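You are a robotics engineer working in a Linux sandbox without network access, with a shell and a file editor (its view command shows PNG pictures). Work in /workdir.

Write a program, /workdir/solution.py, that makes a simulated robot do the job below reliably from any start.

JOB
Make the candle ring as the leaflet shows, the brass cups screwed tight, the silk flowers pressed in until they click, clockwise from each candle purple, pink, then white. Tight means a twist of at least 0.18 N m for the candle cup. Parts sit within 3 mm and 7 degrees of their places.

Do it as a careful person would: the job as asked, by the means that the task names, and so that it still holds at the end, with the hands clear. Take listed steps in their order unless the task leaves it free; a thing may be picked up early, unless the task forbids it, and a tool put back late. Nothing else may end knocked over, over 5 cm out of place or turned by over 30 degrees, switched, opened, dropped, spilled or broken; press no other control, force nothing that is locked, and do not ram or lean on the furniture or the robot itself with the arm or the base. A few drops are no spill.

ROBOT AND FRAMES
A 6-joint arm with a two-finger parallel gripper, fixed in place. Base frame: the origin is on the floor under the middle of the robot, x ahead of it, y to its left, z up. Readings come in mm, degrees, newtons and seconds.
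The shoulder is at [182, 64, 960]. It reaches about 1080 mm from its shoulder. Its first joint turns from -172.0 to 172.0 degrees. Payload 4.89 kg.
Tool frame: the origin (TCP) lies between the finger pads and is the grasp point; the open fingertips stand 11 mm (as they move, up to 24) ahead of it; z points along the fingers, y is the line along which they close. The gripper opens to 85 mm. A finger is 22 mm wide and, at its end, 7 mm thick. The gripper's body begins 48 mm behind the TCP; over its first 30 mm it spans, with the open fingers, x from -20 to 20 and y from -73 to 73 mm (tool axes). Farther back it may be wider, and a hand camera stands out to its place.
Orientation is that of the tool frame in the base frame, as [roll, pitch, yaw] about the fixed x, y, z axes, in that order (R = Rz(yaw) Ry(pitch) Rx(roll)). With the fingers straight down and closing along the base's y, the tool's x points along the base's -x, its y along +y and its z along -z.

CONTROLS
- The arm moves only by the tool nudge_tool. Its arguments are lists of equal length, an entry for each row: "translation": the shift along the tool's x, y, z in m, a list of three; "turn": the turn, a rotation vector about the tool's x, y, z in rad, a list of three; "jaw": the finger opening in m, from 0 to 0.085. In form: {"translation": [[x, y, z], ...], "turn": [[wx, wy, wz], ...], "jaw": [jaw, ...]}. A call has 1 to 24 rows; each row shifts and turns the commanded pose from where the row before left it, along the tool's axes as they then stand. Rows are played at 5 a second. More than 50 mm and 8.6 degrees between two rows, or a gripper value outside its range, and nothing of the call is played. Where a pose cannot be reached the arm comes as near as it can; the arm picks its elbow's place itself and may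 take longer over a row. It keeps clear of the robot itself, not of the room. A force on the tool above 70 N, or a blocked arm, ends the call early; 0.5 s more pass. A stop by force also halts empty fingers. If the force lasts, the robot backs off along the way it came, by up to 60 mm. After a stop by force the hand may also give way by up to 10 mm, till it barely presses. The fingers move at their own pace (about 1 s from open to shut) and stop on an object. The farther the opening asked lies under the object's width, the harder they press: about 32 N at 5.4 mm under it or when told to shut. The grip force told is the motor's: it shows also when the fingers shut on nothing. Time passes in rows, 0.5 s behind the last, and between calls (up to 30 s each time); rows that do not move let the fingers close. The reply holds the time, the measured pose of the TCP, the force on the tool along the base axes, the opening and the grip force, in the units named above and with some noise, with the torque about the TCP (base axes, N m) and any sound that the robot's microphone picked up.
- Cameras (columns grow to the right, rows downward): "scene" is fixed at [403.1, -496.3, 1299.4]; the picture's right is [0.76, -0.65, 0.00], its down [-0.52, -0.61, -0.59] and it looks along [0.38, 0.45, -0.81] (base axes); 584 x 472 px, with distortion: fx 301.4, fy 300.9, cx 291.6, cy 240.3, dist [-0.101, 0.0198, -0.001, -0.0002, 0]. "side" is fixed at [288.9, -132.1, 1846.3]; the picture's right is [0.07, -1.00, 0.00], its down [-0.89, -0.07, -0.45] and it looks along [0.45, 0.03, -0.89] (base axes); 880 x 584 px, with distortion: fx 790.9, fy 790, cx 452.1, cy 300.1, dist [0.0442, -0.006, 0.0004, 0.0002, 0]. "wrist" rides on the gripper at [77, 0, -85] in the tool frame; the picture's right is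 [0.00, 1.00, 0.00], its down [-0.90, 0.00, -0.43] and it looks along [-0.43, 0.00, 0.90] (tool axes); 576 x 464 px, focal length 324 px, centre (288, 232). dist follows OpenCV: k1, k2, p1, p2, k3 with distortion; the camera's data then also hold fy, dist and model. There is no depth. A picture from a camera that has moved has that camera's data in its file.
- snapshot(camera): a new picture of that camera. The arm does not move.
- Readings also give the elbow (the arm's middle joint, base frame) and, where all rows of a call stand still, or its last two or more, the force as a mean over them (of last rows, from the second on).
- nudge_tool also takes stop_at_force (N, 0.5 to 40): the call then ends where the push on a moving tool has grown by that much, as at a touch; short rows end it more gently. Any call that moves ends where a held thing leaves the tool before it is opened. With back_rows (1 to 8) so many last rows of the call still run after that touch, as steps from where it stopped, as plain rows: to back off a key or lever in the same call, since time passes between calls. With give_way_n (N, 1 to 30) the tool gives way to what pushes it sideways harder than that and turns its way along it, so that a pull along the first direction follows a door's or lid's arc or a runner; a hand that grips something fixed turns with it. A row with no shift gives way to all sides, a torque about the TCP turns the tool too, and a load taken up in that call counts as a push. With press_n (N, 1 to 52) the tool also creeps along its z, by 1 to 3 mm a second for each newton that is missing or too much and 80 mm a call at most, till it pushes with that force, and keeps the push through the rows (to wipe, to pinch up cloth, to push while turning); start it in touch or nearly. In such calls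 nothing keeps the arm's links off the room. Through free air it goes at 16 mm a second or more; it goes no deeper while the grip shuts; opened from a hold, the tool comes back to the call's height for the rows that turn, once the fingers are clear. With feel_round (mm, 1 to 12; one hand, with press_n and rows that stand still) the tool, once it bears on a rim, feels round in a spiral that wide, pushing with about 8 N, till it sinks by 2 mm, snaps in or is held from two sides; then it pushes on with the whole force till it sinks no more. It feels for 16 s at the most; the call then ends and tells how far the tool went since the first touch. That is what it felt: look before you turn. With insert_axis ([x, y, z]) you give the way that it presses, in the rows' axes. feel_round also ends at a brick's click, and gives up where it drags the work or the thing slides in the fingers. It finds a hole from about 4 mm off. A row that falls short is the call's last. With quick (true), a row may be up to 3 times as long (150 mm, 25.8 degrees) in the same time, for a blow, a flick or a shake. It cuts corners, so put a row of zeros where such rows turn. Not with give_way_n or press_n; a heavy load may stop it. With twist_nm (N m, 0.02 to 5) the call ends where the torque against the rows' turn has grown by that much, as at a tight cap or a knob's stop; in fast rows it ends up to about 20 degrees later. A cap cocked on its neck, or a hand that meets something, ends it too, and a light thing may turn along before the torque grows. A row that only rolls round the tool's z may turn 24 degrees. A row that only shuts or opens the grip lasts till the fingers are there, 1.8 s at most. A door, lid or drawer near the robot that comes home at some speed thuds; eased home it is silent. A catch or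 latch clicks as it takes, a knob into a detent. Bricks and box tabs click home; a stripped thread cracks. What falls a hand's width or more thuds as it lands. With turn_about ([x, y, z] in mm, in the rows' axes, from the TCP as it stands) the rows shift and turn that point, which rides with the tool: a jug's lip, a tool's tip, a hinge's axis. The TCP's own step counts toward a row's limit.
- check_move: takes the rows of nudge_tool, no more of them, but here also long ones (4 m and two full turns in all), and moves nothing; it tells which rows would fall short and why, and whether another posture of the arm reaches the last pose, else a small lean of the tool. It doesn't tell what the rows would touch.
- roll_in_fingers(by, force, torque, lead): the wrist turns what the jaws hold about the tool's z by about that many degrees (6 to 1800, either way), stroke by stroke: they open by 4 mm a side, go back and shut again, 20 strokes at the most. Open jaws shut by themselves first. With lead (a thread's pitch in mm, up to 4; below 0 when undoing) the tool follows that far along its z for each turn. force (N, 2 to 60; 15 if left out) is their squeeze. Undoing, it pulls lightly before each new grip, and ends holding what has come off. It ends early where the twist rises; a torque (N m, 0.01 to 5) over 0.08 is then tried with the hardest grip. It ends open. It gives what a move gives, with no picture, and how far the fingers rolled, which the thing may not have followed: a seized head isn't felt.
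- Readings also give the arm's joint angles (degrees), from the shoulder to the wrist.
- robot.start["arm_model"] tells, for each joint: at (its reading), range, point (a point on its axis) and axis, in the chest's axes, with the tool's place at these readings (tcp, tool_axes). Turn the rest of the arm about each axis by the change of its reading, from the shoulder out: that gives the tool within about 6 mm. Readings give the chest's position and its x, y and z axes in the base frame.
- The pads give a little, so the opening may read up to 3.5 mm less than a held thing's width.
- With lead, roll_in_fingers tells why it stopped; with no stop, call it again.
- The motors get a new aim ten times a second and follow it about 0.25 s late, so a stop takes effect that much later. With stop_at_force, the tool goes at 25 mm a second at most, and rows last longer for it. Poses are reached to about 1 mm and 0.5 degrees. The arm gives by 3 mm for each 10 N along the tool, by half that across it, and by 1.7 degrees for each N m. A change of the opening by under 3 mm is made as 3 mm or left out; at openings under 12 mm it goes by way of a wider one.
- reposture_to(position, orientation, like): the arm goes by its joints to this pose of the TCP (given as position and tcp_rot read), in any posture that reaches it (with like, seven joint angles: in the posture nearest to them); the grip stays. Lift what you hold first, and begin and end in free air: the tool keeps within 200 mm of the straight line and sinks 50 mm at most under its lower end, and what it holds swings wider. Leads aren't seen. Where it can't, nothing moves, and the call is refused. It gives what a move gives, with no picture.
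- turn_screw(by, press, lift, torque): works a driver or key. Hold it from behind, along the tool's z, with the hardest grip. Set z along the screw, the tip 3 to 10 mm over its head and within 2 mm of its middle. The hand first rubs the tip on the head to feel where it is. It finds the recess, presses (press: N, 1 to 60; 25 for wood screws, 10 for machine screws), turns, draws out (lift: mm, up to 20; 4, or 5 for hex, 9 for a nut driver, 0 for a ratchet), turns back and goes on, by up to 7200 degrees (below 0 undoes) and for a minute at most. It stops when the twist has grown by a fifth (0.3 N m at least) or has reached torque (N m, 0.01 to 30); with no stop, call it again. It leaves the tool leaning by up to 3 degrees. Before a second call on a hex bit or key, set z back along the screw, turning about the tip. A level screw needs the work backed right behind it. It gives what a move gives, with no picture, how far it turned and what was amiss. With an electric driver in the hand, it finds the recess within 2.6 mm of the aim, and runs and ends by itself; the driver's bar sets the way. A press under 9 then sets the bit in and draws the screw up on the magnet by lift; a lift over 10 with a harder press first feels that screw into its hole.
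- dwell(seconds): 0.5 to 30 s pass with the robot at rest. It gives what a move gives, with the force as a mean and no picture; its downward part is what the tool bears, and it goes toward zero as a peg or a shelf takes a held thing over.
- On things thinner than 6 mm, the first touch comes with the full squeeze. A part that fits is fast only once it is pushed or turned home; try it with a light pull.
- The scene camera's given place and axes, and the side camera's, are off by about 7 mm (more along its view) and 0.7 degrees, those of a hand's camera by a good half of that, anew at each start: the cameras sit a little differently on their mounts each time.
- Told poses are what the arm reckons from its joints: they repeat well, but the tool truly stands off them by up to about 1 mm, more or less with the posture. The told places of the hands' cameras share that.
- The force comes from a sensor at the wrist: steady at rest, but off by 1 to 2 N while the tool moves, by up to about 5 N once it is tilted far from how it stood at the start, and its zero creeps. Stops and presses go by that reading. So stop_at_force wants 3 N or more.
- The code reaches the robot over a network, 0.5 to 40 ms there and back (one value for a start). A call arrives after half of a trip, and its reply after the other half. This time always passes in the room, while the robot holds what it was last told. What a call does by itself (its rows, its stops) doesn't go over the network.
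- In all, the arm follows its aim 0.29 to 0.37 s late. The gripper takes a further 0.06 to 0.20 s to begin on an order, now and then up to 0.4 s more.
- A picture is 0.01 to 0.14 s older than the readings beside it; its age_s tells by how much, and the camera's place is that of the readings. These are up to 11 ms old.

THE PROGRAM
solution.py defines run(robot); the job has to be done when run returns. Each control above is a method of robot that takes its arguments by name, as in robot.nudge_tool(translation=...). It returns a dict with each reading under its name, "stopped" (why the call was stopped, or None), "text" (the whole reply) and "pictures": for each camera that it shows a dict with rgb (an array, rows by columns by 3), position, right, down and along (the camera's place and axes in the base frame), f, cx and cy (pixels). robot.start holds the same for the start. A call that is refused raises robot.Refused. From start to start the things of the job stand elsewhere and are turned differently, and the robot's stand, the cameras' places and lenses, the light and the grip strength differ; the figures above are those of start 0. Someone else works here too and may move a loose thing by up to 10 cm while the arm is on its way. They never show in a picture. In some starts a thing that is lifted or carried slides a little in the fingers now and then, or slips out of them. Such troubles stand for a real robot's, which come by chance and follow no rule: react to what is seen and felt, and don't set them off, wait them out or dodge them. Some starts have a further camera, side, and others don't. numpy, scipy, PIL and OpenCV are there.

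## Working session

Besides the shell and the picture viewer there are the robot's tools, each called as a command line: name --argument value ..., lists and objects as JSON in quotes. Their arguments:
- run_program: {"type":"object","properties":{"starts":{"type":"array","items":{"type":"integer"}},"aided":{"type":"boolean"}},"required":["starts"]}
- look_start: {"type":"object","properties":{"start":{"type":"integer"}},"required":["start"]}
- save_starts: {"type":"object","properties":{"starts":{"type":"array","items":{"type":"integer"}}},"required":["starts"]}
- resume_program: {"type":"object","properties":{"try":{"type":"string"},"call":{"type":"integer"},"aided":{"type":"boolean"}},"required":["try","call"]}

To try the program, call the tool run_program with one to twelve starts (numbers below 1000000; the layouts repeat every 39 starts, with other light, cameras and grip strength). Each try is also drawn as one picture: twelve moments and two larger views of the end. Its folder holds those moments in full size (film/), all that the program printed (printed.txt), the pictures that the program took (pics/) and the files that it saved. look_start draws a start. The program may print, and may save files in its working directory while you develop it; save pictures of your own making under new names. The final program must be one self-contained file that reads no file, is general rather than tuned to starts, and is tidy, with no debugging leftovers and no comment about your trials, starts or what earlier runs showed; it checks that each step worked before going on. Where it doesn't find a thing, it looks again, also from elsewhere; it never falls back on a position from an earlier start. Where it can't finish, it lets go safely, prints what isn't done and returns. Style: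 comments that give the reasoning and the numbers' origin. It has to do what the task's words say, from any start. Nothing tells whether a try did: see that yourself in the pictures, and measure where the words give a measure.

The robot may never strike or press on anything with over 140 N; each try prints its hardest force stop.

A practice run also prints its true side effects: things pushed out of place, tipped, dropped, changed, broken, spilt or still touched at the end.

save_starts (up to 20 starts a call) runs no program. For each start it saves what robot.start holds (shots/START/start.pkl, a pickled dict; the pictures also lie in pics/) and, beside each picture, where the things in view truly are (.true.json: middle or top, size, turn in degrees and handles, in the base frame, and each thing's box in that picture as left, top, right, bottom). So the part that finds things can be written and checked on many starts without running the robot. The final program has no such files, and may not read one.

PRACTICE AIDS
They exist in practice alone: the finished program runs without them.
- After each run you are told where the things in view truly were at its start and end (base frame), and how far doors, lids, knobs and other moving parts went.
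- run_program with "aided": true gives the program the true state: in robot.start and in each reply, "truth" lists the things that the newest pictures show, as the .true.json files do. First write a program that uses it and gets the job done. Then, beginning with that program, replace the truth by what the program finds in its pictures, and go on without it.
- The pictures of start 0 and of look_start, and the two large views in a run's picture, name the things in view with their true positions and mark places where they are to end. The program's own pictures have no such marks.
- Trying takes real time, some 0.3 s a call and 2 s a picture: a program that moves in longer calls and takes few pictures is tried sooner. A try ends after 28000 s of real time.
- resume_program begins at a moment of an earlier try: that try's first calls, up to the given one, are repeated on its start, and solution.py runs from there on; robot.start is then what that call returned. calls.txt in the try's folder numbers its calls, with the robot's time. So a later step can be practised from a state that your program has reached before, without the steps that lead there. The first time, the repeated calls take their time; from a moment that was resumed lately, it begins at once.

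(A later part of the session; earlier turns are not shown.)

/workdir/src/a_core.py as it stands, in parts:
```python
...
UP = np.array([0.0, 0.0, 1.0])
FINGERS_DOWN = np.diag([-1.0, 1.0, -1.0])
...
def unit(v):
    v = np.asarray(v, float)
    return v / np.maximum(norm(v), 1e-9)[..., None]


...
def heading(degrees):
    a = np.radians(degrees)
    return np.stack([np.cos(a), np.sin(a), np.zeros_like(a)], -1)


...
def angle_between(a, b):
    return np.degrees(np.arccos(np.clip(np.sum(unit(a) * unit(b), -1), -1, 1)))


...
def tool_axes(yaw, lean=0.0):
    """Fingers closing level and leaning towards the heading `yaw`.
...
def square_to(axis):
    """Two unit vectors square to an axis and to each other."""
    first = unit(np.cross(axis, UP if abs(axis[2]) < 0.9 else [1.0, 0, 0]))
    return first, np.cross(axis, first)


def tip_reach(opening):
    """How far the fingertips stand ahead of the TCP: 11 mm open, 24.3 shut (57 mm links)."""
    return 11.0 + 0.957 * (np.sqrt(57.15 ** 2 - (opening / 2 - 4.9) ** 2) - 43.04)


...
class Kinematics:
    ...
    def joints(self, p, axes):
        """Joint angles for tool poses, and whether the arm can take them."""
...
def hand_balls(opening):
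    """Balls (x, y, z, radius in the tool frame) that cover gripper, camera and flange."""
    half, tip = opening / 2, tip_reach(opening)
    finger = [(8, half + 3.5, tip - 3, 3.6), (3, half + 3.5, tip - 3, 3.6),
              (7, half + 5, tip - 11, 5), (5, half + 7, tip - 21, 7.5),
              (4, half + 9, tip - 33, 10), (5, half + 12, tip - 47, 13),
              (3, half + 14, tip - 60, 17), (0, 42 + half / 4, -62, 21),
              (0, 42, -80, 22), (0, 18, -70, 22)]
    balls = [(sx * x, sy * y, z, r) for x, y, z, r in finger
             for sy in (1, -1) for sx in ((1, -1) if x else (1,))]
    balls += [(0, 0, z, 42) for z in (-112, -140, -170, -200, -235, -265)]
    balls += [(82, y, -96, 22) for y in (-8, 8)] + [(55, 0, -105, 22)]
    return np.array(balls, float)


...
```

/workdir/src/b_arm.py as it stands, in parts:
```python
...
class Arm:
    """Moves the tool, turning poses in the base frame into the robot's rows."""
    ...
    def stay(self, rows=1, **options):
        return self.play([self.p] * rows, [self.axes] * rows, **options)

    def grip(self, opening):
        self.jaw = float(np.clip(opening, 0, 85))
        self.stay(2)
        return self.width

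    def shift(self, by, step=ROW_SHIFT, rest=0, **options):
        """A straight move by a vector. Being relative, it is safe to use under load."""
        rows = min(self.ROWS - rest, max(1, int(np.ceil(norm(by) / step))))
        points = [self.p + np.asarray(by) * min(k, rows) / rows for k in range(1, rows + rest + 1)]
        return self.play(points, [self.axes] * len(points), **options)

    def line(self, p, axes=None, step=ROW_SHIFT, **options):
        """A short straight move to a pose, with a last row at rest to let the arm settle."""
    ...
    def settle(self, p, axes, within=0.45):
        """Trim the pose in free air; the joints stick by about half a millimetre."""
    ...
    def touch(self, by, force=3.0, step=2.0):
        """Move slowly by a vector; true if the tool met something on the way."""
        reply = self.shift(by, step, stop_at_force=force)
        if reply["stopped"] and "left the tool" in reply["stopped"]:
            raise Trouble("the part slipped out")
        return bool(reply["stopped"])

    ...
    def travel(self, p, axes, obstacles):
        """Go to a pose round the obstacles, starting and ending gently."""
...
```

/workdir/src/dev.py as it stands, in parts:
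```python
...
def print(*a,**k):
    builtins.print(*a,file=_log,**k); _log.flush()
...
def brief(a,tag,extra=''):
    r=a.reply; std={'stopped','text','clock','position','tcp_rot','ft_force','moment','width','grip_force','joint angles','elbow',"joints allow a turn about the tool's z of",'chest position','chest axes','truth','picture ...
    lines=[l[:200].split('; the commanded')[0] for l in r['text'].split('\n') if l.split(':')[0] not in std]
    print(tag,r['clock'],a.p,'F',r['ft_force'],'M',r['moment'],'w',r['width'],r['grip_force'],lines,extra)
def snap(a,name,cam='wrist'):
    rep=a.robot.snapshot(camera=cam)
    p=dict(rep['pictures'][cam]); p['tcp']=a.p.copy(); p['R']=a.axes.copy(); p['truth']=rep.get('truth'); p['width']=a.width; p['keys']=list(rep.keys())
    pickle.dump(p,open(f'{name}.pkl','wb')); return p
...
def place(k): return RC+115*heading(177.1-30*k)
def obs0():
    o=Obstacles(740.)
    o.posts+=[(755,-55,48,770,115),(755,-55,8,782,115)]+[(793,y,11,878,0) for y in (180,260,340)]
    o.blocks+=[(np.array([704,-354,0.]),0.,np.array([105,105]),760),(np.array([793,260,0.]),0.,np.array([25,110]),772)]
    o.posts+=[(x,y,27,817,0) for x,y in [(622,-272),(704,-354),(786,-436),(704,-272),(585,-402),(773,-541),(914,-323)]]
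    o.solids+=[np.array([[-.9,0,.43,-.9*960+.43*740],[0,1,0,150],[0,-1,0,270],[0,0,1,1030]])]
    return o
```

View /workdir/v/a.png

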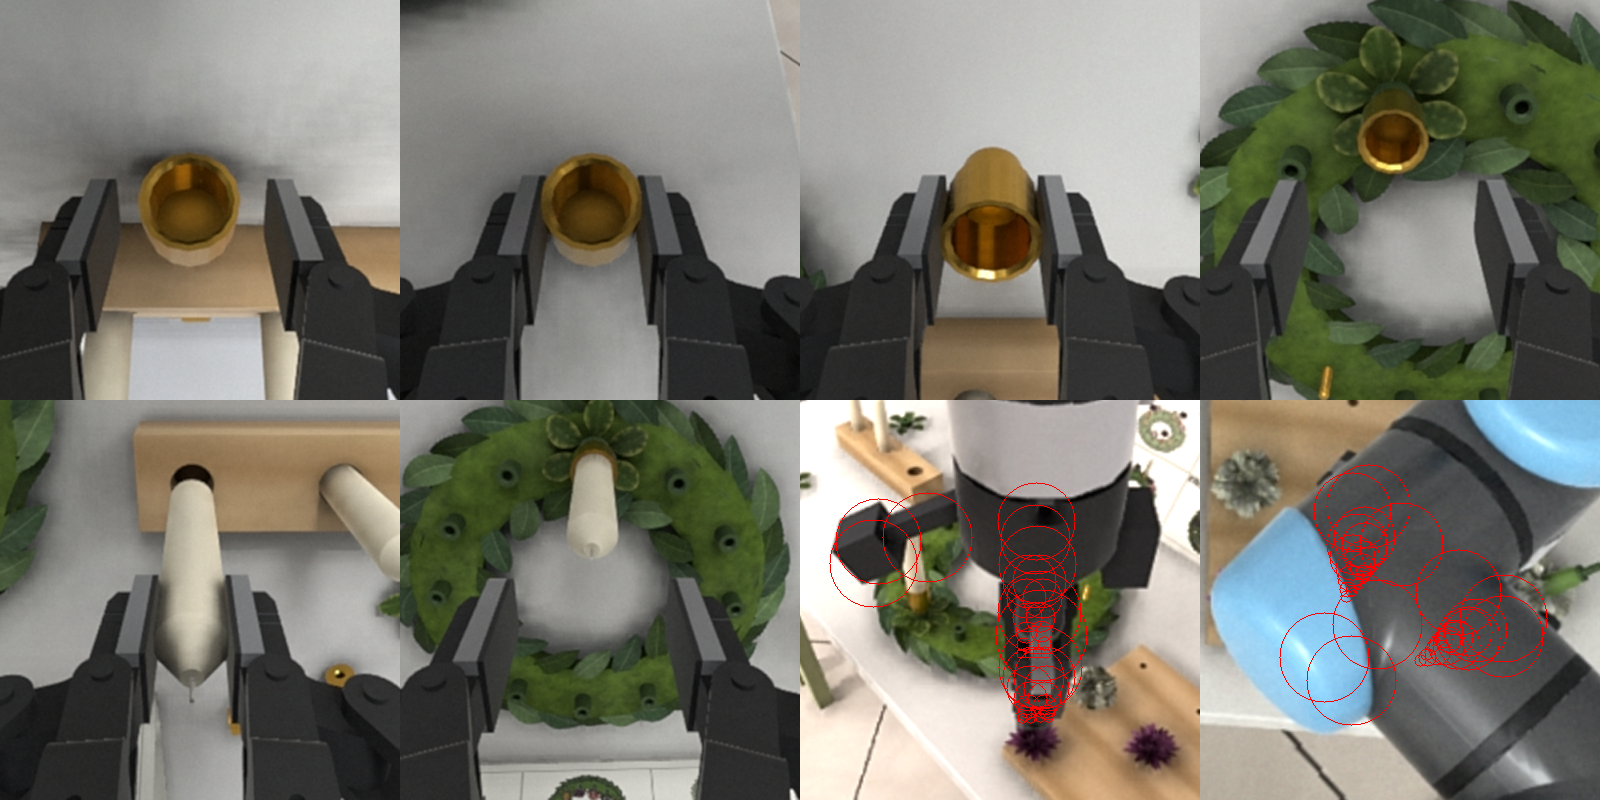

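```bash
cd /workdir
python3 - <<'EOF'
s=open('/workdir/src/a_core.py').read()
s=s.replace("""    balls += [(82, y, -96, 22) for y in (-8, 8)] + [(55, 0, -105, 22)]
""","""    balls += [(82, y, -98, 22) for y in (-6, 6)] + [(55, 0, -108, 20)]
    balls += [(-52, 0, z, 22) for z in (-92, -118)]
""")
open('/workdir/src/a_core.py','w').write(s)
EOF
cat > src/c_plan.py <<'EOF'


# ------------------------------------------------------------------- parts

# Every part is round about its axis. An outline lists (height over the foot, radius).
STEM = [(0, 2.0), (1.2, 3.0), (14, 3.0), (14, 6.3), (17, 6.3)]
OUTLINES = {
    "collar": [(0, 11), (2, 38), (6, 38), (6, 11), (12, 11)],
    "cup": [(0, 9.5), (12, 9.5), (12, 14), (36, 14)],
    "candle": [(0, 10.5), (114, 10.5), (127, 2.5)],
    "pink": STEM + [(17, 4), (28, 5), (33, 20), (42, 26), (52, 21), (62, 12)],
    "purple": STEM + [(17, 5), (22, 8), (27, 26.5), (36, 17), (42, 5)],
    "white": STEM + [(17, 6.5), (38, 7.5), (42, 26), (48, 24.5), (58, 17), (70.7, 4)],
}
FLOWERS = ("pink", "purple", "white")
# Height of a flower head's widest ring, where the fingers take it.
HEAD = {"pink": 42.0, "purple": 28.0, "white": 43.0}


class Part:
    """A part's kind and pose: the middle of its foot, and the axis from there to its top."""

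    def __init__(self, kind, foot, axis=UP):
        self.kind, self.foot, self.axis = kind, np.array(foot, float), unit(axis)
        self.outline = np.array(OUTLINES[kind], float)
        self.length = self.outline[-1, 0]

    def at(self, height):
        return self.foot + np.multiply.outer(height, self.axis)

    @property
    def middle(self):
        return self.at(HEAD.get(self.kind, self.length / 2))

    @property
    def tilt(self):
        return angle_between(self.axis, UP)

    def lowest(self):
        height, radius = self.outline.T
        return np.min(self.at(height)[:, 2] - radius * np.sin(np.radians(self.tilt)))

    def resting(self, spot, axis):
        """This part with the given axis, its middle over `spot`, just touching that level."""
        part = Part(self.kind, [0, 0, 0], axis)
        part.foot = np.asarray(spot) - np.r_[part.middle[:2], part.lowest()]
        return part

    def posts(self):
        """Upright cylinders that cover the part."""
        lean = np.sin(np.radians(self.tilt))
        height, radius = self.outline.T
        if lean < 0.2:
            widest = radius.argmax()
            rim = self.at(height[radius > 0.85 * radius[widest]])[:, 2].max() + 2
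            core = min(radius[widest], 11 if self.kind in ("collar", "candle") else 18)
            return [(*self.middle[:2], radius[widest], rim, 0),
                    (*self.middle[:2], core, self.at(height)[:, 2].max(), 0)]
        return [(*ball[:2], ball[3], ball[2] + ball[3], 0) for ball in self.balls()]

    def balls(self):
        """Balls along the axis that cover the part."""
        height, radius = self.outline.T
        steps = np.linspace(4, self.length - 8, max(2, int(self.length / 14)))
        sizes = [np.interp(np.linspace(s - 5, s + 5, 5), height, radius).max() for s in steps]
        return np.c_[self.at(steps), np.maximum(sizes, 5)]


class Grasp:
    """A way to hold a part: the fingers close square to its axis, on the given height.

    `slant` is the angle from the fingers' direction to the part's foot, positive towards
    the camera; `depth` is how far the fingertips reach past the axis. An `endwise` grasp
    closes along the axis instead.
    """

    def __init__(self, height, width, slant, depth, gap, endwise=False):
        self.height, self.width, self.slant, self.depth = height, width, slant, depth
        self.opening, self.endwise = width + gap, endwise

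    def poses(self, part, spins):
        """Tool poses that hold the part this way, for turns about its axis."""
        first, second = square_to(part.axis)
        a = np.radians(np.asarray(spins, float))[:, None]
        across = np.cos(a) * first + np.sin(a) * second
        if self.endwise:
            y, z = np.tile(part.axis * np.sign(self.slant), (len(a), 1)), across
        else:
            slant = np.radians(self.slant)
            y, z = across, -np.cos(slant) * part.axis + np.sin(slant) * np.cross(across, part.axis)
        axes = np.stack([np.cross(y, z), y, z], -1)
        return part.at(self.height) - z * (tip_reach(self.width) - self.depth), axes


def final_grasps(kind):
    """Grasps that bring a part to its place, the best first.

    Flowers are held at a slant so that the camera sees the peg under the head. Cups and
    collars are held straight, to be screwed or slid on. A candle may be held either way.
    """
    if kind in FLOWERS:
        return [Grasp(HEAD[kind], 52.5, slant, 11, 15) for slant in (30, 36, 42, 48, 54, 24)]
    if kind == "candle":
        return [Grasp(98, 21, slant, 11, 18) for slant in (0, 15, -15, 30, -30, 42, -42, -54)]
    if kind == "cup":
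        return [Grasp(26, 28, 0, 10, 14)]
    return [Grasp(10, 22, 0, 3.2, 12)]


def side_grasps(kind):
    """Grasps for moving or turning a part on the bench."""
    def both_ways(slants):
        return [sign * slant for slant in slants for sign in (1, -1)]

    if kind == "cup":
        return ([Grasp(24, 28, slant, 4.5, 12) for slant in both_ways(range(0, 181, 6))]
                + [Grasp(18, 36, sign, 4.5, 14, endwise=True) for sign in (1, -1)])
    if kind == "collar":
        return ([Grasp(10.5, 22, slant, 1.5, 10) for slant in both_ways((8, 14, 20))]
                + [Grasp(4, 70, slant, 1.0, 14) for slant in both_ways((0, 120, 180))])
    if kind == "candle":
        return [Grasp(64, 21, slant, 4, 14) for slant in both_ways(range(60, 121, 10))]
    grasps = [Grasp(HEAD[kind], 52.5, slant, 9, 15) for slant in both_ways(range(0, 181, 10))]
    if kind == "white":    # its long calyx is a surer hold than its head
        grasps = [Grasp(25, 15, slant, 5, 16) for slant in both_ways(range(90, 181, 6))] + grasps
    return grasps


def lying_tilt(kind):
    """The tilt of a flower that rests on its peg and the rim of its head."""
    return 90 - np.degrees(np.arctan2(23, HEAD[kind]))


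# ---------------------------------------------------------------- planning

class Planner:
    """Chooses grasps and places by reach and clearance."""

    SPINS = np.arange(0, 360, 7.5)
    BACK = 45.0      # the hand comes in from this far back along its fingers
    ENOUGH = 14.0    # more clearance than this earns nothing

    def __init__(self, arm):
        self.arm, self.kinematics = arm, arm.kinematics

    def rate(self, p, axes, opening, obstacles, lift=30.0):
        """Least clearance at poses, on the way in to them and on the way up; -inf out of reach."""
        rating = np.full(len(p), -np.inf)
        z = axes[..., 2]
        stops = np.stack([p, p - z * self.BACK / 2, p - z * self.BACK, p + lift * UP], 1)
        q, ok = self.kinematics.joints(stops, np.repeat(axes[:, None], 4, 1))
        ok = ok.all(1) & (np.ptp(q[..., 5], axis=1) < 90) & (z[:, 2] < -0.3)
        if ok.any():
            rating[ok] = obstacles.room(self.kinematics, q[ok], opening).min(1)
        return rating

    def best_pose(self, part, grasp, obstacles, lift=30.0, opening=None):
        """(clearance, position, axes) of the best way round to hold the part with a grasp."""
        p, axes = grasp.poses(part, self.SPINS)
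        room = self.rate(p, axes, opening or grasp.opening, obstacles, lift)
        # Among roomy poses prefer level fingers, an upright hand and little wrist travel.
        roll = self.kinematics.joints(p, axes)[0][:, 5]
        merit = (np.minimum(room, self.ENOUGH) + 0.05 * np.minimum(room, 40)
                 - 8 * np.abs(axes[:, 2, 1]) - 2 * axes[:, 2, 2]
                 - 0.004 * np.abs(roll - self.arm.q[5]))
        k = np.argmax(merit)
        return room[k], p[k], axes[k]
EOF
cat > src/e6.py <<'EOF'
def run(robot):
    a=Arm(robot); o=obs0(); D=FINGERS_DOWN; pl=Planner(a)
    def over(p,R,back=40,d=None):
        d=-R[:,2] if d is None else d
        a.travel(p+back*d,R,o); a.settle(p+back*d,R); a.line(p,R); a.settle(p,R)
    def look(t,name):
        for psi in (-50,40):
            R=tool_axes(psi); a.travel(t-R@(200*np.array([-.4307,0,.9025])+[77,0,-85]),R,o); a.stay(); snap(a,f'{name}_{psi}')
    tip=np.array([657.9,-513.7,791.7]); ax=unit(heading(-74.5)*np.sin(np.radians(46.6))+UP*np.cos(np.radians(46.6)))
    w=Part('white',tip,-ax); print('lowest',w.lowest())
    best=[]
    for sl in (96,102,108,-96,-102,-108):
        g=Grasp(25,15,sl,5,16); r,p,R=pl.best_pose(w,g,o); print(sl,r,p,R[:,2]); best.append((r,sl,g,p,R))
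    r,sl,g,p,R=max(best,key=lambda b:min(b[0],14)-abs(b[1])*.05)
    a.jaw=g.opening; over(p,R); snap(a,'w0'); a.grip(0); brief(a,'calyx'); a.shift([0,0,60]); snap(a,'w1')
    opts=[]
    for yaw in range(0,360,30):
        t=np.radians(lying_tilt('white')); w2=w.resting([640,260,740],heading(yaw)*np.sin(t)+UP*np.cos(t))
        r,p,R=pl.best_pose(w2,g,o); r2=pl.best_pose(w2,final_grasps('white')[0],o)[0]; print(yaw,r,r2,R[:,2]); opts.append((min(r,r2),yaw,w2,p,R))
    w2=w.resting([610,80+170,740],UP)
    r,yaw,w2,p,R=max(opts,key=lambda b:b[0])
    over(p+6*UP,R,30,UP); a.touch([0,0,-12]); brief(a,'down',p); snap(a,'w2'); a.grip(g.opening); snap(a,'w3'); a.shift(-R[:,2]*45); snap(a,'w4')
    a.jaw=85; look(w2.middle,'lay'); print(w2.foot,w2.axis*100)
    g=final_grasps('white')[0]; r,p,R=pl.best_pose(w2,g,o); a.jaw=g.opening; over(p,R); snap(a,'w5'); a.grip(0); brief(a,'head'); a.shift([0,0,60]); snap(a,'w6')
    w3=Part('white',place(3)+778*UP); r,p,R=pl.best_pose(w3,g,o); print(r,p)
    over(p+40*UP,R,20,UP); snap(a,'w7'); a.line(p+4*UP,R); a.settle(p+4*UP,R); snap(a,'w8')
    a.touch([0,0,-20],5); brief(a,'ins'); snap(a,'w9')
EOF
cat src/a_core.py src/b_arm.py src/c_plan.py src/dev.py src/e6.py > solution.py
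```

```text
(no output)
```

run_program --starts '[0]' --aided true

```text
start 0: the program crashed; ended at 17 s after 10 calls; force stops 1, the hardest at 70 N; side effects: cr carnation0 is still touched; picture: runs/008_start0/film.png
truly, at the start (base frame, mm): moss ring middle [755.0, -55.0, 761.0], turned 87.0 degrees; leaf collar middle [616.0, 171.0, 746.0], turned 169.0 degrees; dinner candle middle [793.0, 340.0, 811.0], turned -90.0 degrees; leaf collar middle [884.0, 347.0, 746.0], turned -77.0 degrees; dinner candle middle [793.0, 260.0, 811.0], turned -90.0 degrees; leaf collar middle [652.0, 323.0, 746.0], turned 60.0 degrees; dinner candle middle [793.0, 180.0, 811.0], turned -90.0 degrees; candle cup middle [990.0, 226.0, 754.0], turned -76.0 degrees; candle cup middle [963.0, 295.0, 754.0], turned -157.0 degrees; candle cup middle [707.0, 212.0, 754.0], turned 4.0 degrees; silk chrysanthemum middle [622.0, -272.0, 767.0], turned -90.0 degrees; silk chrysanthemum middle [704.0, -354.0, 767.0], turned -90.0 degrees; silk chrysanthemum middle [786.0, -436.0, 767.0], turned -90.0 degrees; silk rose middle [585.0, -402.0, 771.0], turned -72.0 degrees; silk rose middle [773.0, -541.0, 771.0], turned -58.0 degrees; silk rose middle [914.0, -323.0, 771.0], turned 151.0 degrees
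truly, at the end (base frame, mm): moss ring middle [755.0, -55.0, 761.0], turned 87.0 degrees; leaf collar middle [616.0, 171.0, 746.0], turned 169.0 degrees; dinner candle middle [793.0, 340.0, 811.0], turned -90.0 degrees; leaf collar middle [884.0, 347.0, 746.0], turned -77.0 degrees; dinner candle middle [793.0, 260.0, 811.0], turned -90.0 degrees; leaf collar middle [652.0, 323.0, 746.0], turned 60.0 degrees; dinner candle middle [793.0, 180.0, 811.0], turned -90.0 degrees; candle cup middle [990.0, 226.0, 754.0], turned -76.0 degrees; candle cup middle [963.0, 295.0, 754.0], turned -157.0 degrees; candle cup middle [707.0, 212.0, 754.0], turned 4.0 degrees; silk chrysanthemum middle [622.0, -272.0, 767.0], turned -90.0 degrees; silk chrysanthemum middle [704.0, -354.0, 767.0], turned -90.0 degrees; silk chrysanthemum middle [786.0, -436.0, 767.0], turned -90.0 degrees; silk rose middle [585.0, -402.0, 771.0], turned -72.0 degrees; silk rose middle [773.0, -541.0, 771.0], turned -58.0 degrees; silk rose middle [914.0, -323.0, 771.0], turned 151.0 degrees
Traceback (most recent call last):
  File "solution.py", line 571, in run
    a.jaw=g.opening; over(p,R); snap(a,'w0'); a.grip(0); brief(a,'calyx'); a.shift([0,0,60]); snap(a,'w1')
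                     ~~~~^^^^^
  File "solution.py", line 561, in over
    a.travel(p+back*d,R,o); a.settle(p+back*d,R); a.line(p,R); a.settle(p,R)
                                                               ~~~~~~~~^^^^^
  File "solution.py", line 288, in settle
    raise Trouble("the arm did not get to its pose")
<run_path>.Trouble: the arm did not get to its pose
```

```bash
cd /workdir && ls runs src tools && cat runs/008_start0/log.txt | tail -40
```

```text
runs:
003_start0
004_start0
005_start0
006_start0
007_start0
008_start0

src:
a_core.py
b_arm.py
c_plan.py
dev.py
e1.py
e2.py
e3.py
e4.py
e5.py
e6.py
lib0.py

tools:
ba.py
cam.py
montage.py
sheet.py
lowest 739.4971549668369
96 12.531242721593308 [ 654.8 -483.9  789.5] [-0.1 -0.6 -0.8]
102 16.546473174022374 [ 652.8 -485.9  791. ] [ 0.  -0.5 -0.8]
108 17.221218850237094 [ 650.8 -488.2  792.1] [ 0.1 -0.4 -0.9]
-96 8.704660387392124 [ 652.4 -484.2  789.9] [ 0.  -0.6 -0.8]
-102 10.69377236916798 [ 652.8 -485.9  791. ] [ 0.  -0.5 -0.8]
-108 17.365915697738615 [ 653.2 -487.6  792. ] [-0.  -0.4 -0.9]
```

```bash
cd /workdir && cat src/a_core.py src/b_arm.py
```

```text
"""Builds the candle ring: collars, cups, pink, purple and white flowers, candles.

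Everything is found with the wrist camera, which is first calibrated on the ring.
Lengths are in mm, angles in degrees, forces in N, all in the robot's base frame.
The parts' sizes were measured from pictures and with the gripper.
"""
import cv2
import numpy as np
from scipy import ndimage
from scipy.optimize import least_squares
from scipy.spatial.transform import Rotation

UP = np.array([0.0, 0.0, 1.0])
FINGERS_DOWN = np.diag([-1.0, 1.0, -1.0])

# The ring has twelve places, 30 degrees apart; every fourth one is a stud.
# Heights count from the bench top.
RING_RADIUS = 115.0
RING_HALF_WIDTH = 48.0
MOSS_TOP = 22.0
SOCKET_TOP = 38.0
STUD_TOP = 42.0
BOARD_TOP = 20.0
PEG_LENGTH = 14.0


class Trouble(Exception):
    """A step did not work; the caller looks again and tries anew."""


# ---------------------------------------------------------------- geometry

def norm(v):
    return np.linalg.norm(v, axis=-1)


def unit(v):
    v = np.asarray(v, float)
    return v / np.maximum(norm(v), 1e-9)[..., None]


def turn(axis, degrees):
    """Rotation matrix (or matrices) about an axis."""
    return Rotation.from_rotvec(unit(axis) * np.radians(degrees)[..., None]).as_matrix()


def heading(degrees):
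    a = np.radians(degrees)
    return np.stack([np.cos(a), np.sin(a), np.zeros_like(a)], -1)


def bearing(v):
    v = np.asarray(v)
    return np.degrees(np.arctan2(v[..., 1], v[..., 0]))


def angle_between(a, b):
    return np.degrees(np.arccos(np.clip(np.sum(unit(a) * unit(b), -1), -1, 1)))


def wrap(degrees, period=360.0):
    return (degrees + period / 2) % period - period / 2


def tool_axes(yaw, lean=0.0):
    """Fingers closing level and leaning towards the heading `yaw`.

    A positive lean puts the camera on the low side, a negative one on the high side.
    """
    yaw, lean = np.broadcast_arrays(np.asarray(yaw, float), np.asarray(lean, float))
    return turn(UP, yaw) @ turn([0, 1, 0], -lean) @ FINGERS_DOWN


def square_to(axis):
    """Two unit vectors square to an axis and to each other."""
    first = unit(np.cross(axis, UP if abs(axis[2]) < 0.9 else [1.0, 0, 0]))
    return first, np.cross(axis, first)


def tip_reach(opening):
    """How far the fingertips stand ahead of the TCP: 11 mm open, 24.3 shut (57 mm links)."""
    return 11.0 + 0.957 * (np.sqrt(57.15 ** 2 - (opening / 2 - 4.9) ** 2) - 43.04)


# -------------------------------------------------------------- kinematics

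class Kinematics:
    """Closed-form model of the six-joint arm, elbow up, for many poses at once."""

    def __init__(self, start):
        model = start["arm_model"]
        point, axis = np.array(model["point"]), np.array(model["axis"])
        self.base = np.array(start["chest position"]) + [point[0, 0], point[0, 1], point[1, 2]]
        self.upper = norm(np.cross(point[3] - point[1], axis[1]))
        self.fore = norm(np.cross(point[4] - point[3], axis[1]))
        self.side = (point[6] - point[0]) @ axis[1]
        self.link = norm(np.cross(point[6] - point[5], axis[6]))
        self.hand = (np.array(model["tcp"]) - point[5]) @ axis[6]
        # Stay off the joints' ends, the stretched elbow and the wrist's singular poses.
        limits = np.array(model["range"])[[0, 1, 3, 4, 5, 6]] + [5.0, -5.0]
        limits[2, 0] = 10.0
        limits[3] = 15.0, 255.0
        limits[4] = 22.0, 158.0
        self.low, self.high = limits.T

    def joints(self, p, axes):
        """Joint angles for tool poses, and whether the arm can take them."""
        z = axes[..., 2]
        wrist = p - self.hand * z - self.base
        swing = bearing(wrist) - np.degrees(
            np.arcsin(self.side / np.maximum(norm(wrist[..., :2]), self.side)))
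        out, across = heading(swing), heading(swing + 90)
        link = unit(np.cross(z, across))
        end = wrist - self.link * link
        r, h = np.sum(end * out, -1), end[..., 2]
        cosine = (r * r + h * h - self.upper ** 2 - self.fore ** 2) / (2 * self.upper * self.fore)
        elbow = np.arccos(np.clip(cosine, -1, 1))
        shoulder = np.arctan2(r, h) - np.arctan2(self.fore * np.sin(elbow),
                                                 self.upper + self.fore * np.cos(elbow))
        pitch = shoulder + elbow + np.pi / 2 - np.arctan2(np.sum(link * out, -1), link[..., 2])
        roll = np.arctan2(np.sum(np.cross(link, -axes[..., 0]) * z, -1),
                          np.sum(link * -axes[..., 0], -1))
        q = np.stack([swing, np.degrees(shoulder), np.degrees(elbow), np.degrees(pitch),
                      angle_between(z, across), np.degrees(roll)], -1)
        return q, np.all((q >= self.low) & (q <= self.high), -1)

    def chain(self, q):
        """TCP, tool axes and the links' corner points for joint angles."""
        out, across = heading(q[..., 0]), heading(q[..., 0] + 90)

        def in_plane(degrees):
            a = np.radians(degrees)[..., None]
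            return np.sin(a) * out + np.cos(a) * UP

        elbow = self.base + self.upper * in_plane(q[..., 1])
        end = elbow + self.fore * in_plane(q[..., 1] + q[..., 2])
        link = in_plane(q[..., 1] + q[..., 2] - q[..., 3] + 90)
        corner = end + self.side * across
        wrist = corner + self.link * link
        bend, roll = np.radians(q[..., 4:5]), np.radians(q[..., 5:6])
        z = np.cos(bend) * across + np.sin(bend) * np.cross(across, link)
        x = -(np.cos(roll) * link + np.sin(roll) * np.cross(z, link))
        axes = np.stack([x, np.cross(z, x), z], -1)
        return wrist + self.hand * z, axes, (elbow, end, corner, wrist)

    def link_balls(self, q):
        """Centres and radii of balls that cover the forearm and the wrist housings."""
        elbow, end, corner, wrist = self.chain(q)[2]
        centres = [elbow + (end - elbow) * t for t in (0.3, 0.5, 0.65, 0.8, 0.9)]
        centres += [end + (corner - end) * t for t in (-0.2, 0.1, 0.4, 0.7, 1.0)]
        centres += [corner + (wrist - corner) * t for t in (-0.25, 0.35, 0.7, 1.0)]
        return np.stack(centres, -2), np.full(len(centres), 50.0)


def hand_balls(opening):
    """Balls (x, y, z, radius in the tool frame) that cover gripper, camera and flange."""
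    half, tip = opening / 2, tip_reach(opening)
    finger = [(8, half + 3.5, tip - 3, 3.6), (3, half + 3.5, tip - 3, 3.6),
              (7, half + 5, tip - 11, 5), (5, half + 7, tip - 21, 7.5),
              (4, half + 9, tip - 33, 10), (5, half + 12, tip - 47, 13),
              (3, half + 14, tip - 60, 17), (0, 42 + half / 4, -62, 21),
              (0, 42, -80, 22), (0, 18, -70, 22)]
    balls = [(sx * x, sy * y, z, r) for x, y, z, r in finger
             for sy in (1, -1) for sx in ((1, -1) if x else (1,))]
    balls += [(0, 0, z, 42) for z in (-112, -140, -170, -200, -235, -265)]
    balls += [(82, y, -98, 22) for y in (-6, 6)] + [(55, 0, -108, 20)]
    balls += [(-52, 0, z, 22) for z in (-92, -118)]
    return np.array(balls, float)


# ---------------------------------------------------------------- obstacles

class Obstacles:
    """What the arm has to keep clear of: the bench and simple shapes standing on it."""

    def __init__(self, bench):
        self.bench = bench
        self.posts = []     # x, y, radius, top, radius of the circle it is swept round
        self.blocks = []    # centre, yaw, half sizes, top
        self.solids = []    # convex solids, as rows of outward normal and offset

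    def gaps(self, centres, radii):
        """Distance of each ball from the nearest shape; the bench itself is left out."""
        gap = np.full(centres.shape[:-1], 500.0)
        x, y, z = np.moveaxis(centres, -1, 0)
        for px, py, radius, top, sweep in self.posts:
            out = np.abs(np.hypot(x - px, y - py) - sweep) - radius
            gap = np.minimum(gap, self._corner(out, z - top))
        for centre, yaw, half, top in self.blocks:
            local = np.abs((centres - centre) @ turn(UP, yaw))[..., :2] - half
            out = self._corner(local[..., 0], local[..., 1])
            gap = np.minimum(gap, self._corner(out, z - top))
        for faces in self.solids:
            gap = np.minimum(gap, np.max(centres @ faces[:, :3].T - faces[:, 3], -1))
        return gap - radii

    @staticmethod
    def _corner(a, b):
        return np.hypot(np.maximum(a, 0), np.maximum(b, 0)) + np.minimum(np.maximum(a, b), 0)

    def room(self, kinematics, q, opening, load=None):
        """Least clearance of arm, hand and load for joint angles.

        The fingertips are placed to a millimetre and have to work close to things,
        so their clearance counts threefold, and over the bare bench tenfold.
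        """
        p, axes, _ = kinematics.chain(q)
        balls = hand_balls(opening)
        weight = np.where(balls[:, 3] <= 10, 3.0, np.where(balls[:, 3] <= 17, 2.0, 1.0))
        if load is not None:
            balls, weight = np.vstack([balls, load]), np.r_[weight, np.ones(len(load))]
        centres = p[..., None, :] + balls[:, :3] @ np.swapaxes(axes, -1, -2)
        links, radii = kinematics.link_balls(q)
        centres, radii = np.concatenate([centres, links], -2), np.r_[balls[:, 3], radii]
        weight = np.r_[weight, np.ones(links.shape[-2])]
        over_bench = (centres[..., 2] - radii - self.bench) * np.where(weight == 3, 10.0, weight)
        column = norm(centres[..., :2] - kinematics.base[:2]) - radii - 110.0
        column[..., len(balls):len(balls) + 3] = 500.0
        return np.minimum(np.minimum(self.gaps(centres, radii) * weight, over_bench), column).min(-1)


# ------------------------------------------------------------------ motion

class Arm:
    """Moves the tool, turning poses in the base frame into the robot's rows."""

    ROW_SHIFT, ROW_TURN, ROWS = 42.0, 7.5, 24    # just inside the limits of a call

    def __init__(self, robot):
        self.robot = robot
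        self.kinematics = Kinematics(robot.start)
        self.jaw = 85.0
        self.load = None    # balls in the tool frame that cover the held part
        self.heard = ""
        self.take(robot.start)

    def take(self, reply):
        self.reply = reply
        self.p = np.array(reply["position"], float)
        self.axes = Rotation.from_euler("xyz", reply["tcp_rot"], degrees=True).as_matrix()
        self.q = np.array(reply["joint angles"], float)[[0, 1, 3, 4, 5, 6]]
        self.width = reply["width"]
        self.force = np.array(reply.get("mean force", reply["ft_force"]), float)
        self.heard += "".join(line for line in reply["text"].splitlines() if "heard" in line)
        return reply

    def play(self, points, frames, **options):
        """One call through the given poses, reckoned from the measured pose."""
        p, axes, shifts, turns = self.p, self.axes, [], []
        for point, frame in zip(points, frames):
            shifts.append((axes.T @ (point - p) / 1000).tolist())
            turns.append(Rotation.from_matrix(axes.T @ frame).as_rotvec().tolist())
            p, axes = point, frame
        return self.take(self.robot.nudge_tool(translation=shifts, turn=turns,
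                                               jaw=[self.jaw / 1000] * len(shifts), **options))

    def stay(self, rows=1, **options):
        return self.play([self.p] * rows, [self.axes] * rows, **options)

    def grip(self, opening):
        self.jaw = float(np.clip(opening, 0, 85))
        self.stay(2)
        return self.width

    def shift(self, by, step=ROW_SHIFT, rest=0, **options):
        """A straight move by a vector. Being relative, it is safe to use under load."""
        rows = min(self.ROWS - rest, max(1, int(np.ceil(norm(by) / step))))
        points = [self.p + np.asarray(by) * min(k, rows) / rows for k in range(1, rows + rest + 1)]
        return self.play(points, [self.axes] * len(points), **options)

    def line(self, p, axes=None, step=ROW_SHIFT, **options):
        """A short straight move to a pose, with a last row at rest to let the arm settle."""
        swing = Rotation.from_matrix(self.axes.T @ (self.axes if axes is None else axes)).as_rotvec()
        rows = max(norm(p - self.p) / step, np.degrees(norm(swing)) / self.ROW_TURN)
        rows = int(np.clip(np.ceil(rows), 1, self.ROWS - 1))
        part = np.minimum(np.arange(1, rows + 2) / rows, 1)[:, None]
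        frames = self.axes @ Rotation.from_rotvec(part * swing).as_matrix()
        return self.play(self.p + part * (p - self.p), frames, **options)

    def settle(self, p, axes, within=0.45):
        """Trim the pose in free air; the joints stick by about half a millimetre."""
        for _ in range(4):
            askew = np.degrees(Rotation.from_matrix(self.axes.T @ axes).magnitude())
            if norm(self.p - p) < within and askew < 0.35:
                return
            self.line(p, axes)
        if norm(self.p - p) > 3:
            raise Trouble("the arm did not get to its pose")

    def touch(self, by, force=3.0, step=2.0):
        """Move slowly by a vector; true if the tool met something on the way."""
        reply = self.shift(by, step, stop_at_force=force)
        if reply["stopped"] and "left the tool" in reply["stopped"]:
            raise Trouble("the part slipped out")
        return bool(reply["stopped"])

    def _raised(self, q, height):
        """Joint angles for the same tool axes at a height, drawn in if that is out of reach."""
        p, axes, _ = self.kinematics.chain(q)
        inward = unit((self.kinematics.base - p) * [1, 1, 0])
        options = p + max(height - p[2], 0) * UP + np.arange(0, 200, 15)[:, None] * inward
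        angles, ok = self.kinematics.joints(options, np.tile(axes, (len(options), 1, 1)))
        return angles[np.argmax(ok)] if ok.any() else q

    @staticmethod
    def _trace(corners):
        """Joint angles at most 1.5 degrees apart along a path with the given corners."""
        legs = [np.linspace(a, b, 2 + int(np.abs(b - a).max() / 1.5))[1:]
                for a, b in zip(corners, corners[1:])]
        return np.vstack([corners[0]] + legs)

    def route(self, goal, obstacles):
        """The lowest path by the joints that keeps 30 mm of room, or as much as its ends have."""
        opening = max(self.jaw, self.width)
        ends = obstacles.room(self.kinematics, np.array([self.q, goal]), opening, self.load)
        ready = self.kinematics.joints(
            self.kinematics.base + 480 * heading((self.q[0] + goal[0]) / 2 + 16) + 80 * UP,
            FINGERS_DOWN)[0]
        ready[5] = (self.q[5] + goal[5]) / 2
        paths = [[self.q, goal]]
        for via in ([], [ready]):
            paths += [[self.q, self._raised(self.q, obstacles.bench + h), *via,
                       self._raised(goal, obstacles.bench + h), goal]
                      for h in (130, 170, 220, 280, 350)]
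        best, best_spare = None, -np.inf
        for corners in paths:
            trace = self._trace(corners)
            gone = np.r_[0, np.cumsum(norm(np.diff(self.kinematics.chain(trace)[0], axis=0))
                                      + 2 * norm(np.diff(trace[:, 3:], axis=0)))]
            wanted = np.minimum(30, np.minimum(ends[0] - 4 + gone / 6,
                                               ends[1] - 4 + (gone[-1] - gone) / 6))
            room = obstacles.room(self.kinematics, trace, opening, self.load)
            spare = (room - wanted).min()
            if spare >= 0:
                return trace
            if spare > best_spare and room.min() > min(3, ends.min() - 4):
                best, best_spare = trace, spare
        if best is None:
            raise Trouble("no free way for the arm")
        return best

    def travel(self, p, axes, obstacles):
        """Go to a pose round the obstacles, starting and ending gently."""
        goal, ok = self.kinematics.joints(np.asarray(p, float), axes)
        if not ok:
            raise Trouble("a pose is out of reach")
        trace = self.route(goal, obstacles)
        points, frames, _ = self.kinematics.chain(trace)
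        swings = Rotation.from_matrix(np.swapaxes(frames[:-1], 1, 2) @ frames[1:]).magnitude()
        effort = np.maximum(norm(np.diff(points, axis=0)) / self.ROW_SHIFT,
                            np.degrees(swings) / self.ROW_TURN)
        effort = np.r_[0, np.cumsum(effort + 1e-6)]
        rows = int(np.ceil(effort[-1])) + 1
        marks = np.minimum((np.arange(1, rows + 2) - 0.5) / (rows - 0.5 + 1e-6), 1) * effort[-1]
        path = np.stack([np.interp(marks, effort, joint) for joint in trace.T], -1)
        points, frames, _ = self.kinematics.chain(path)
        points[-1], frames[-1] = p, axes
        for part in np.array_split(np.arange(len(path)), int(np.ceil(len(path) / self.ROWS))):
            reply = self.play(points[part], frames[part])
            if reply["stopped"] or norm(self.p - points[part[-1]]) > 15:
                raise Trouble("a move was cut short: %s" % reply["stopped"])
```

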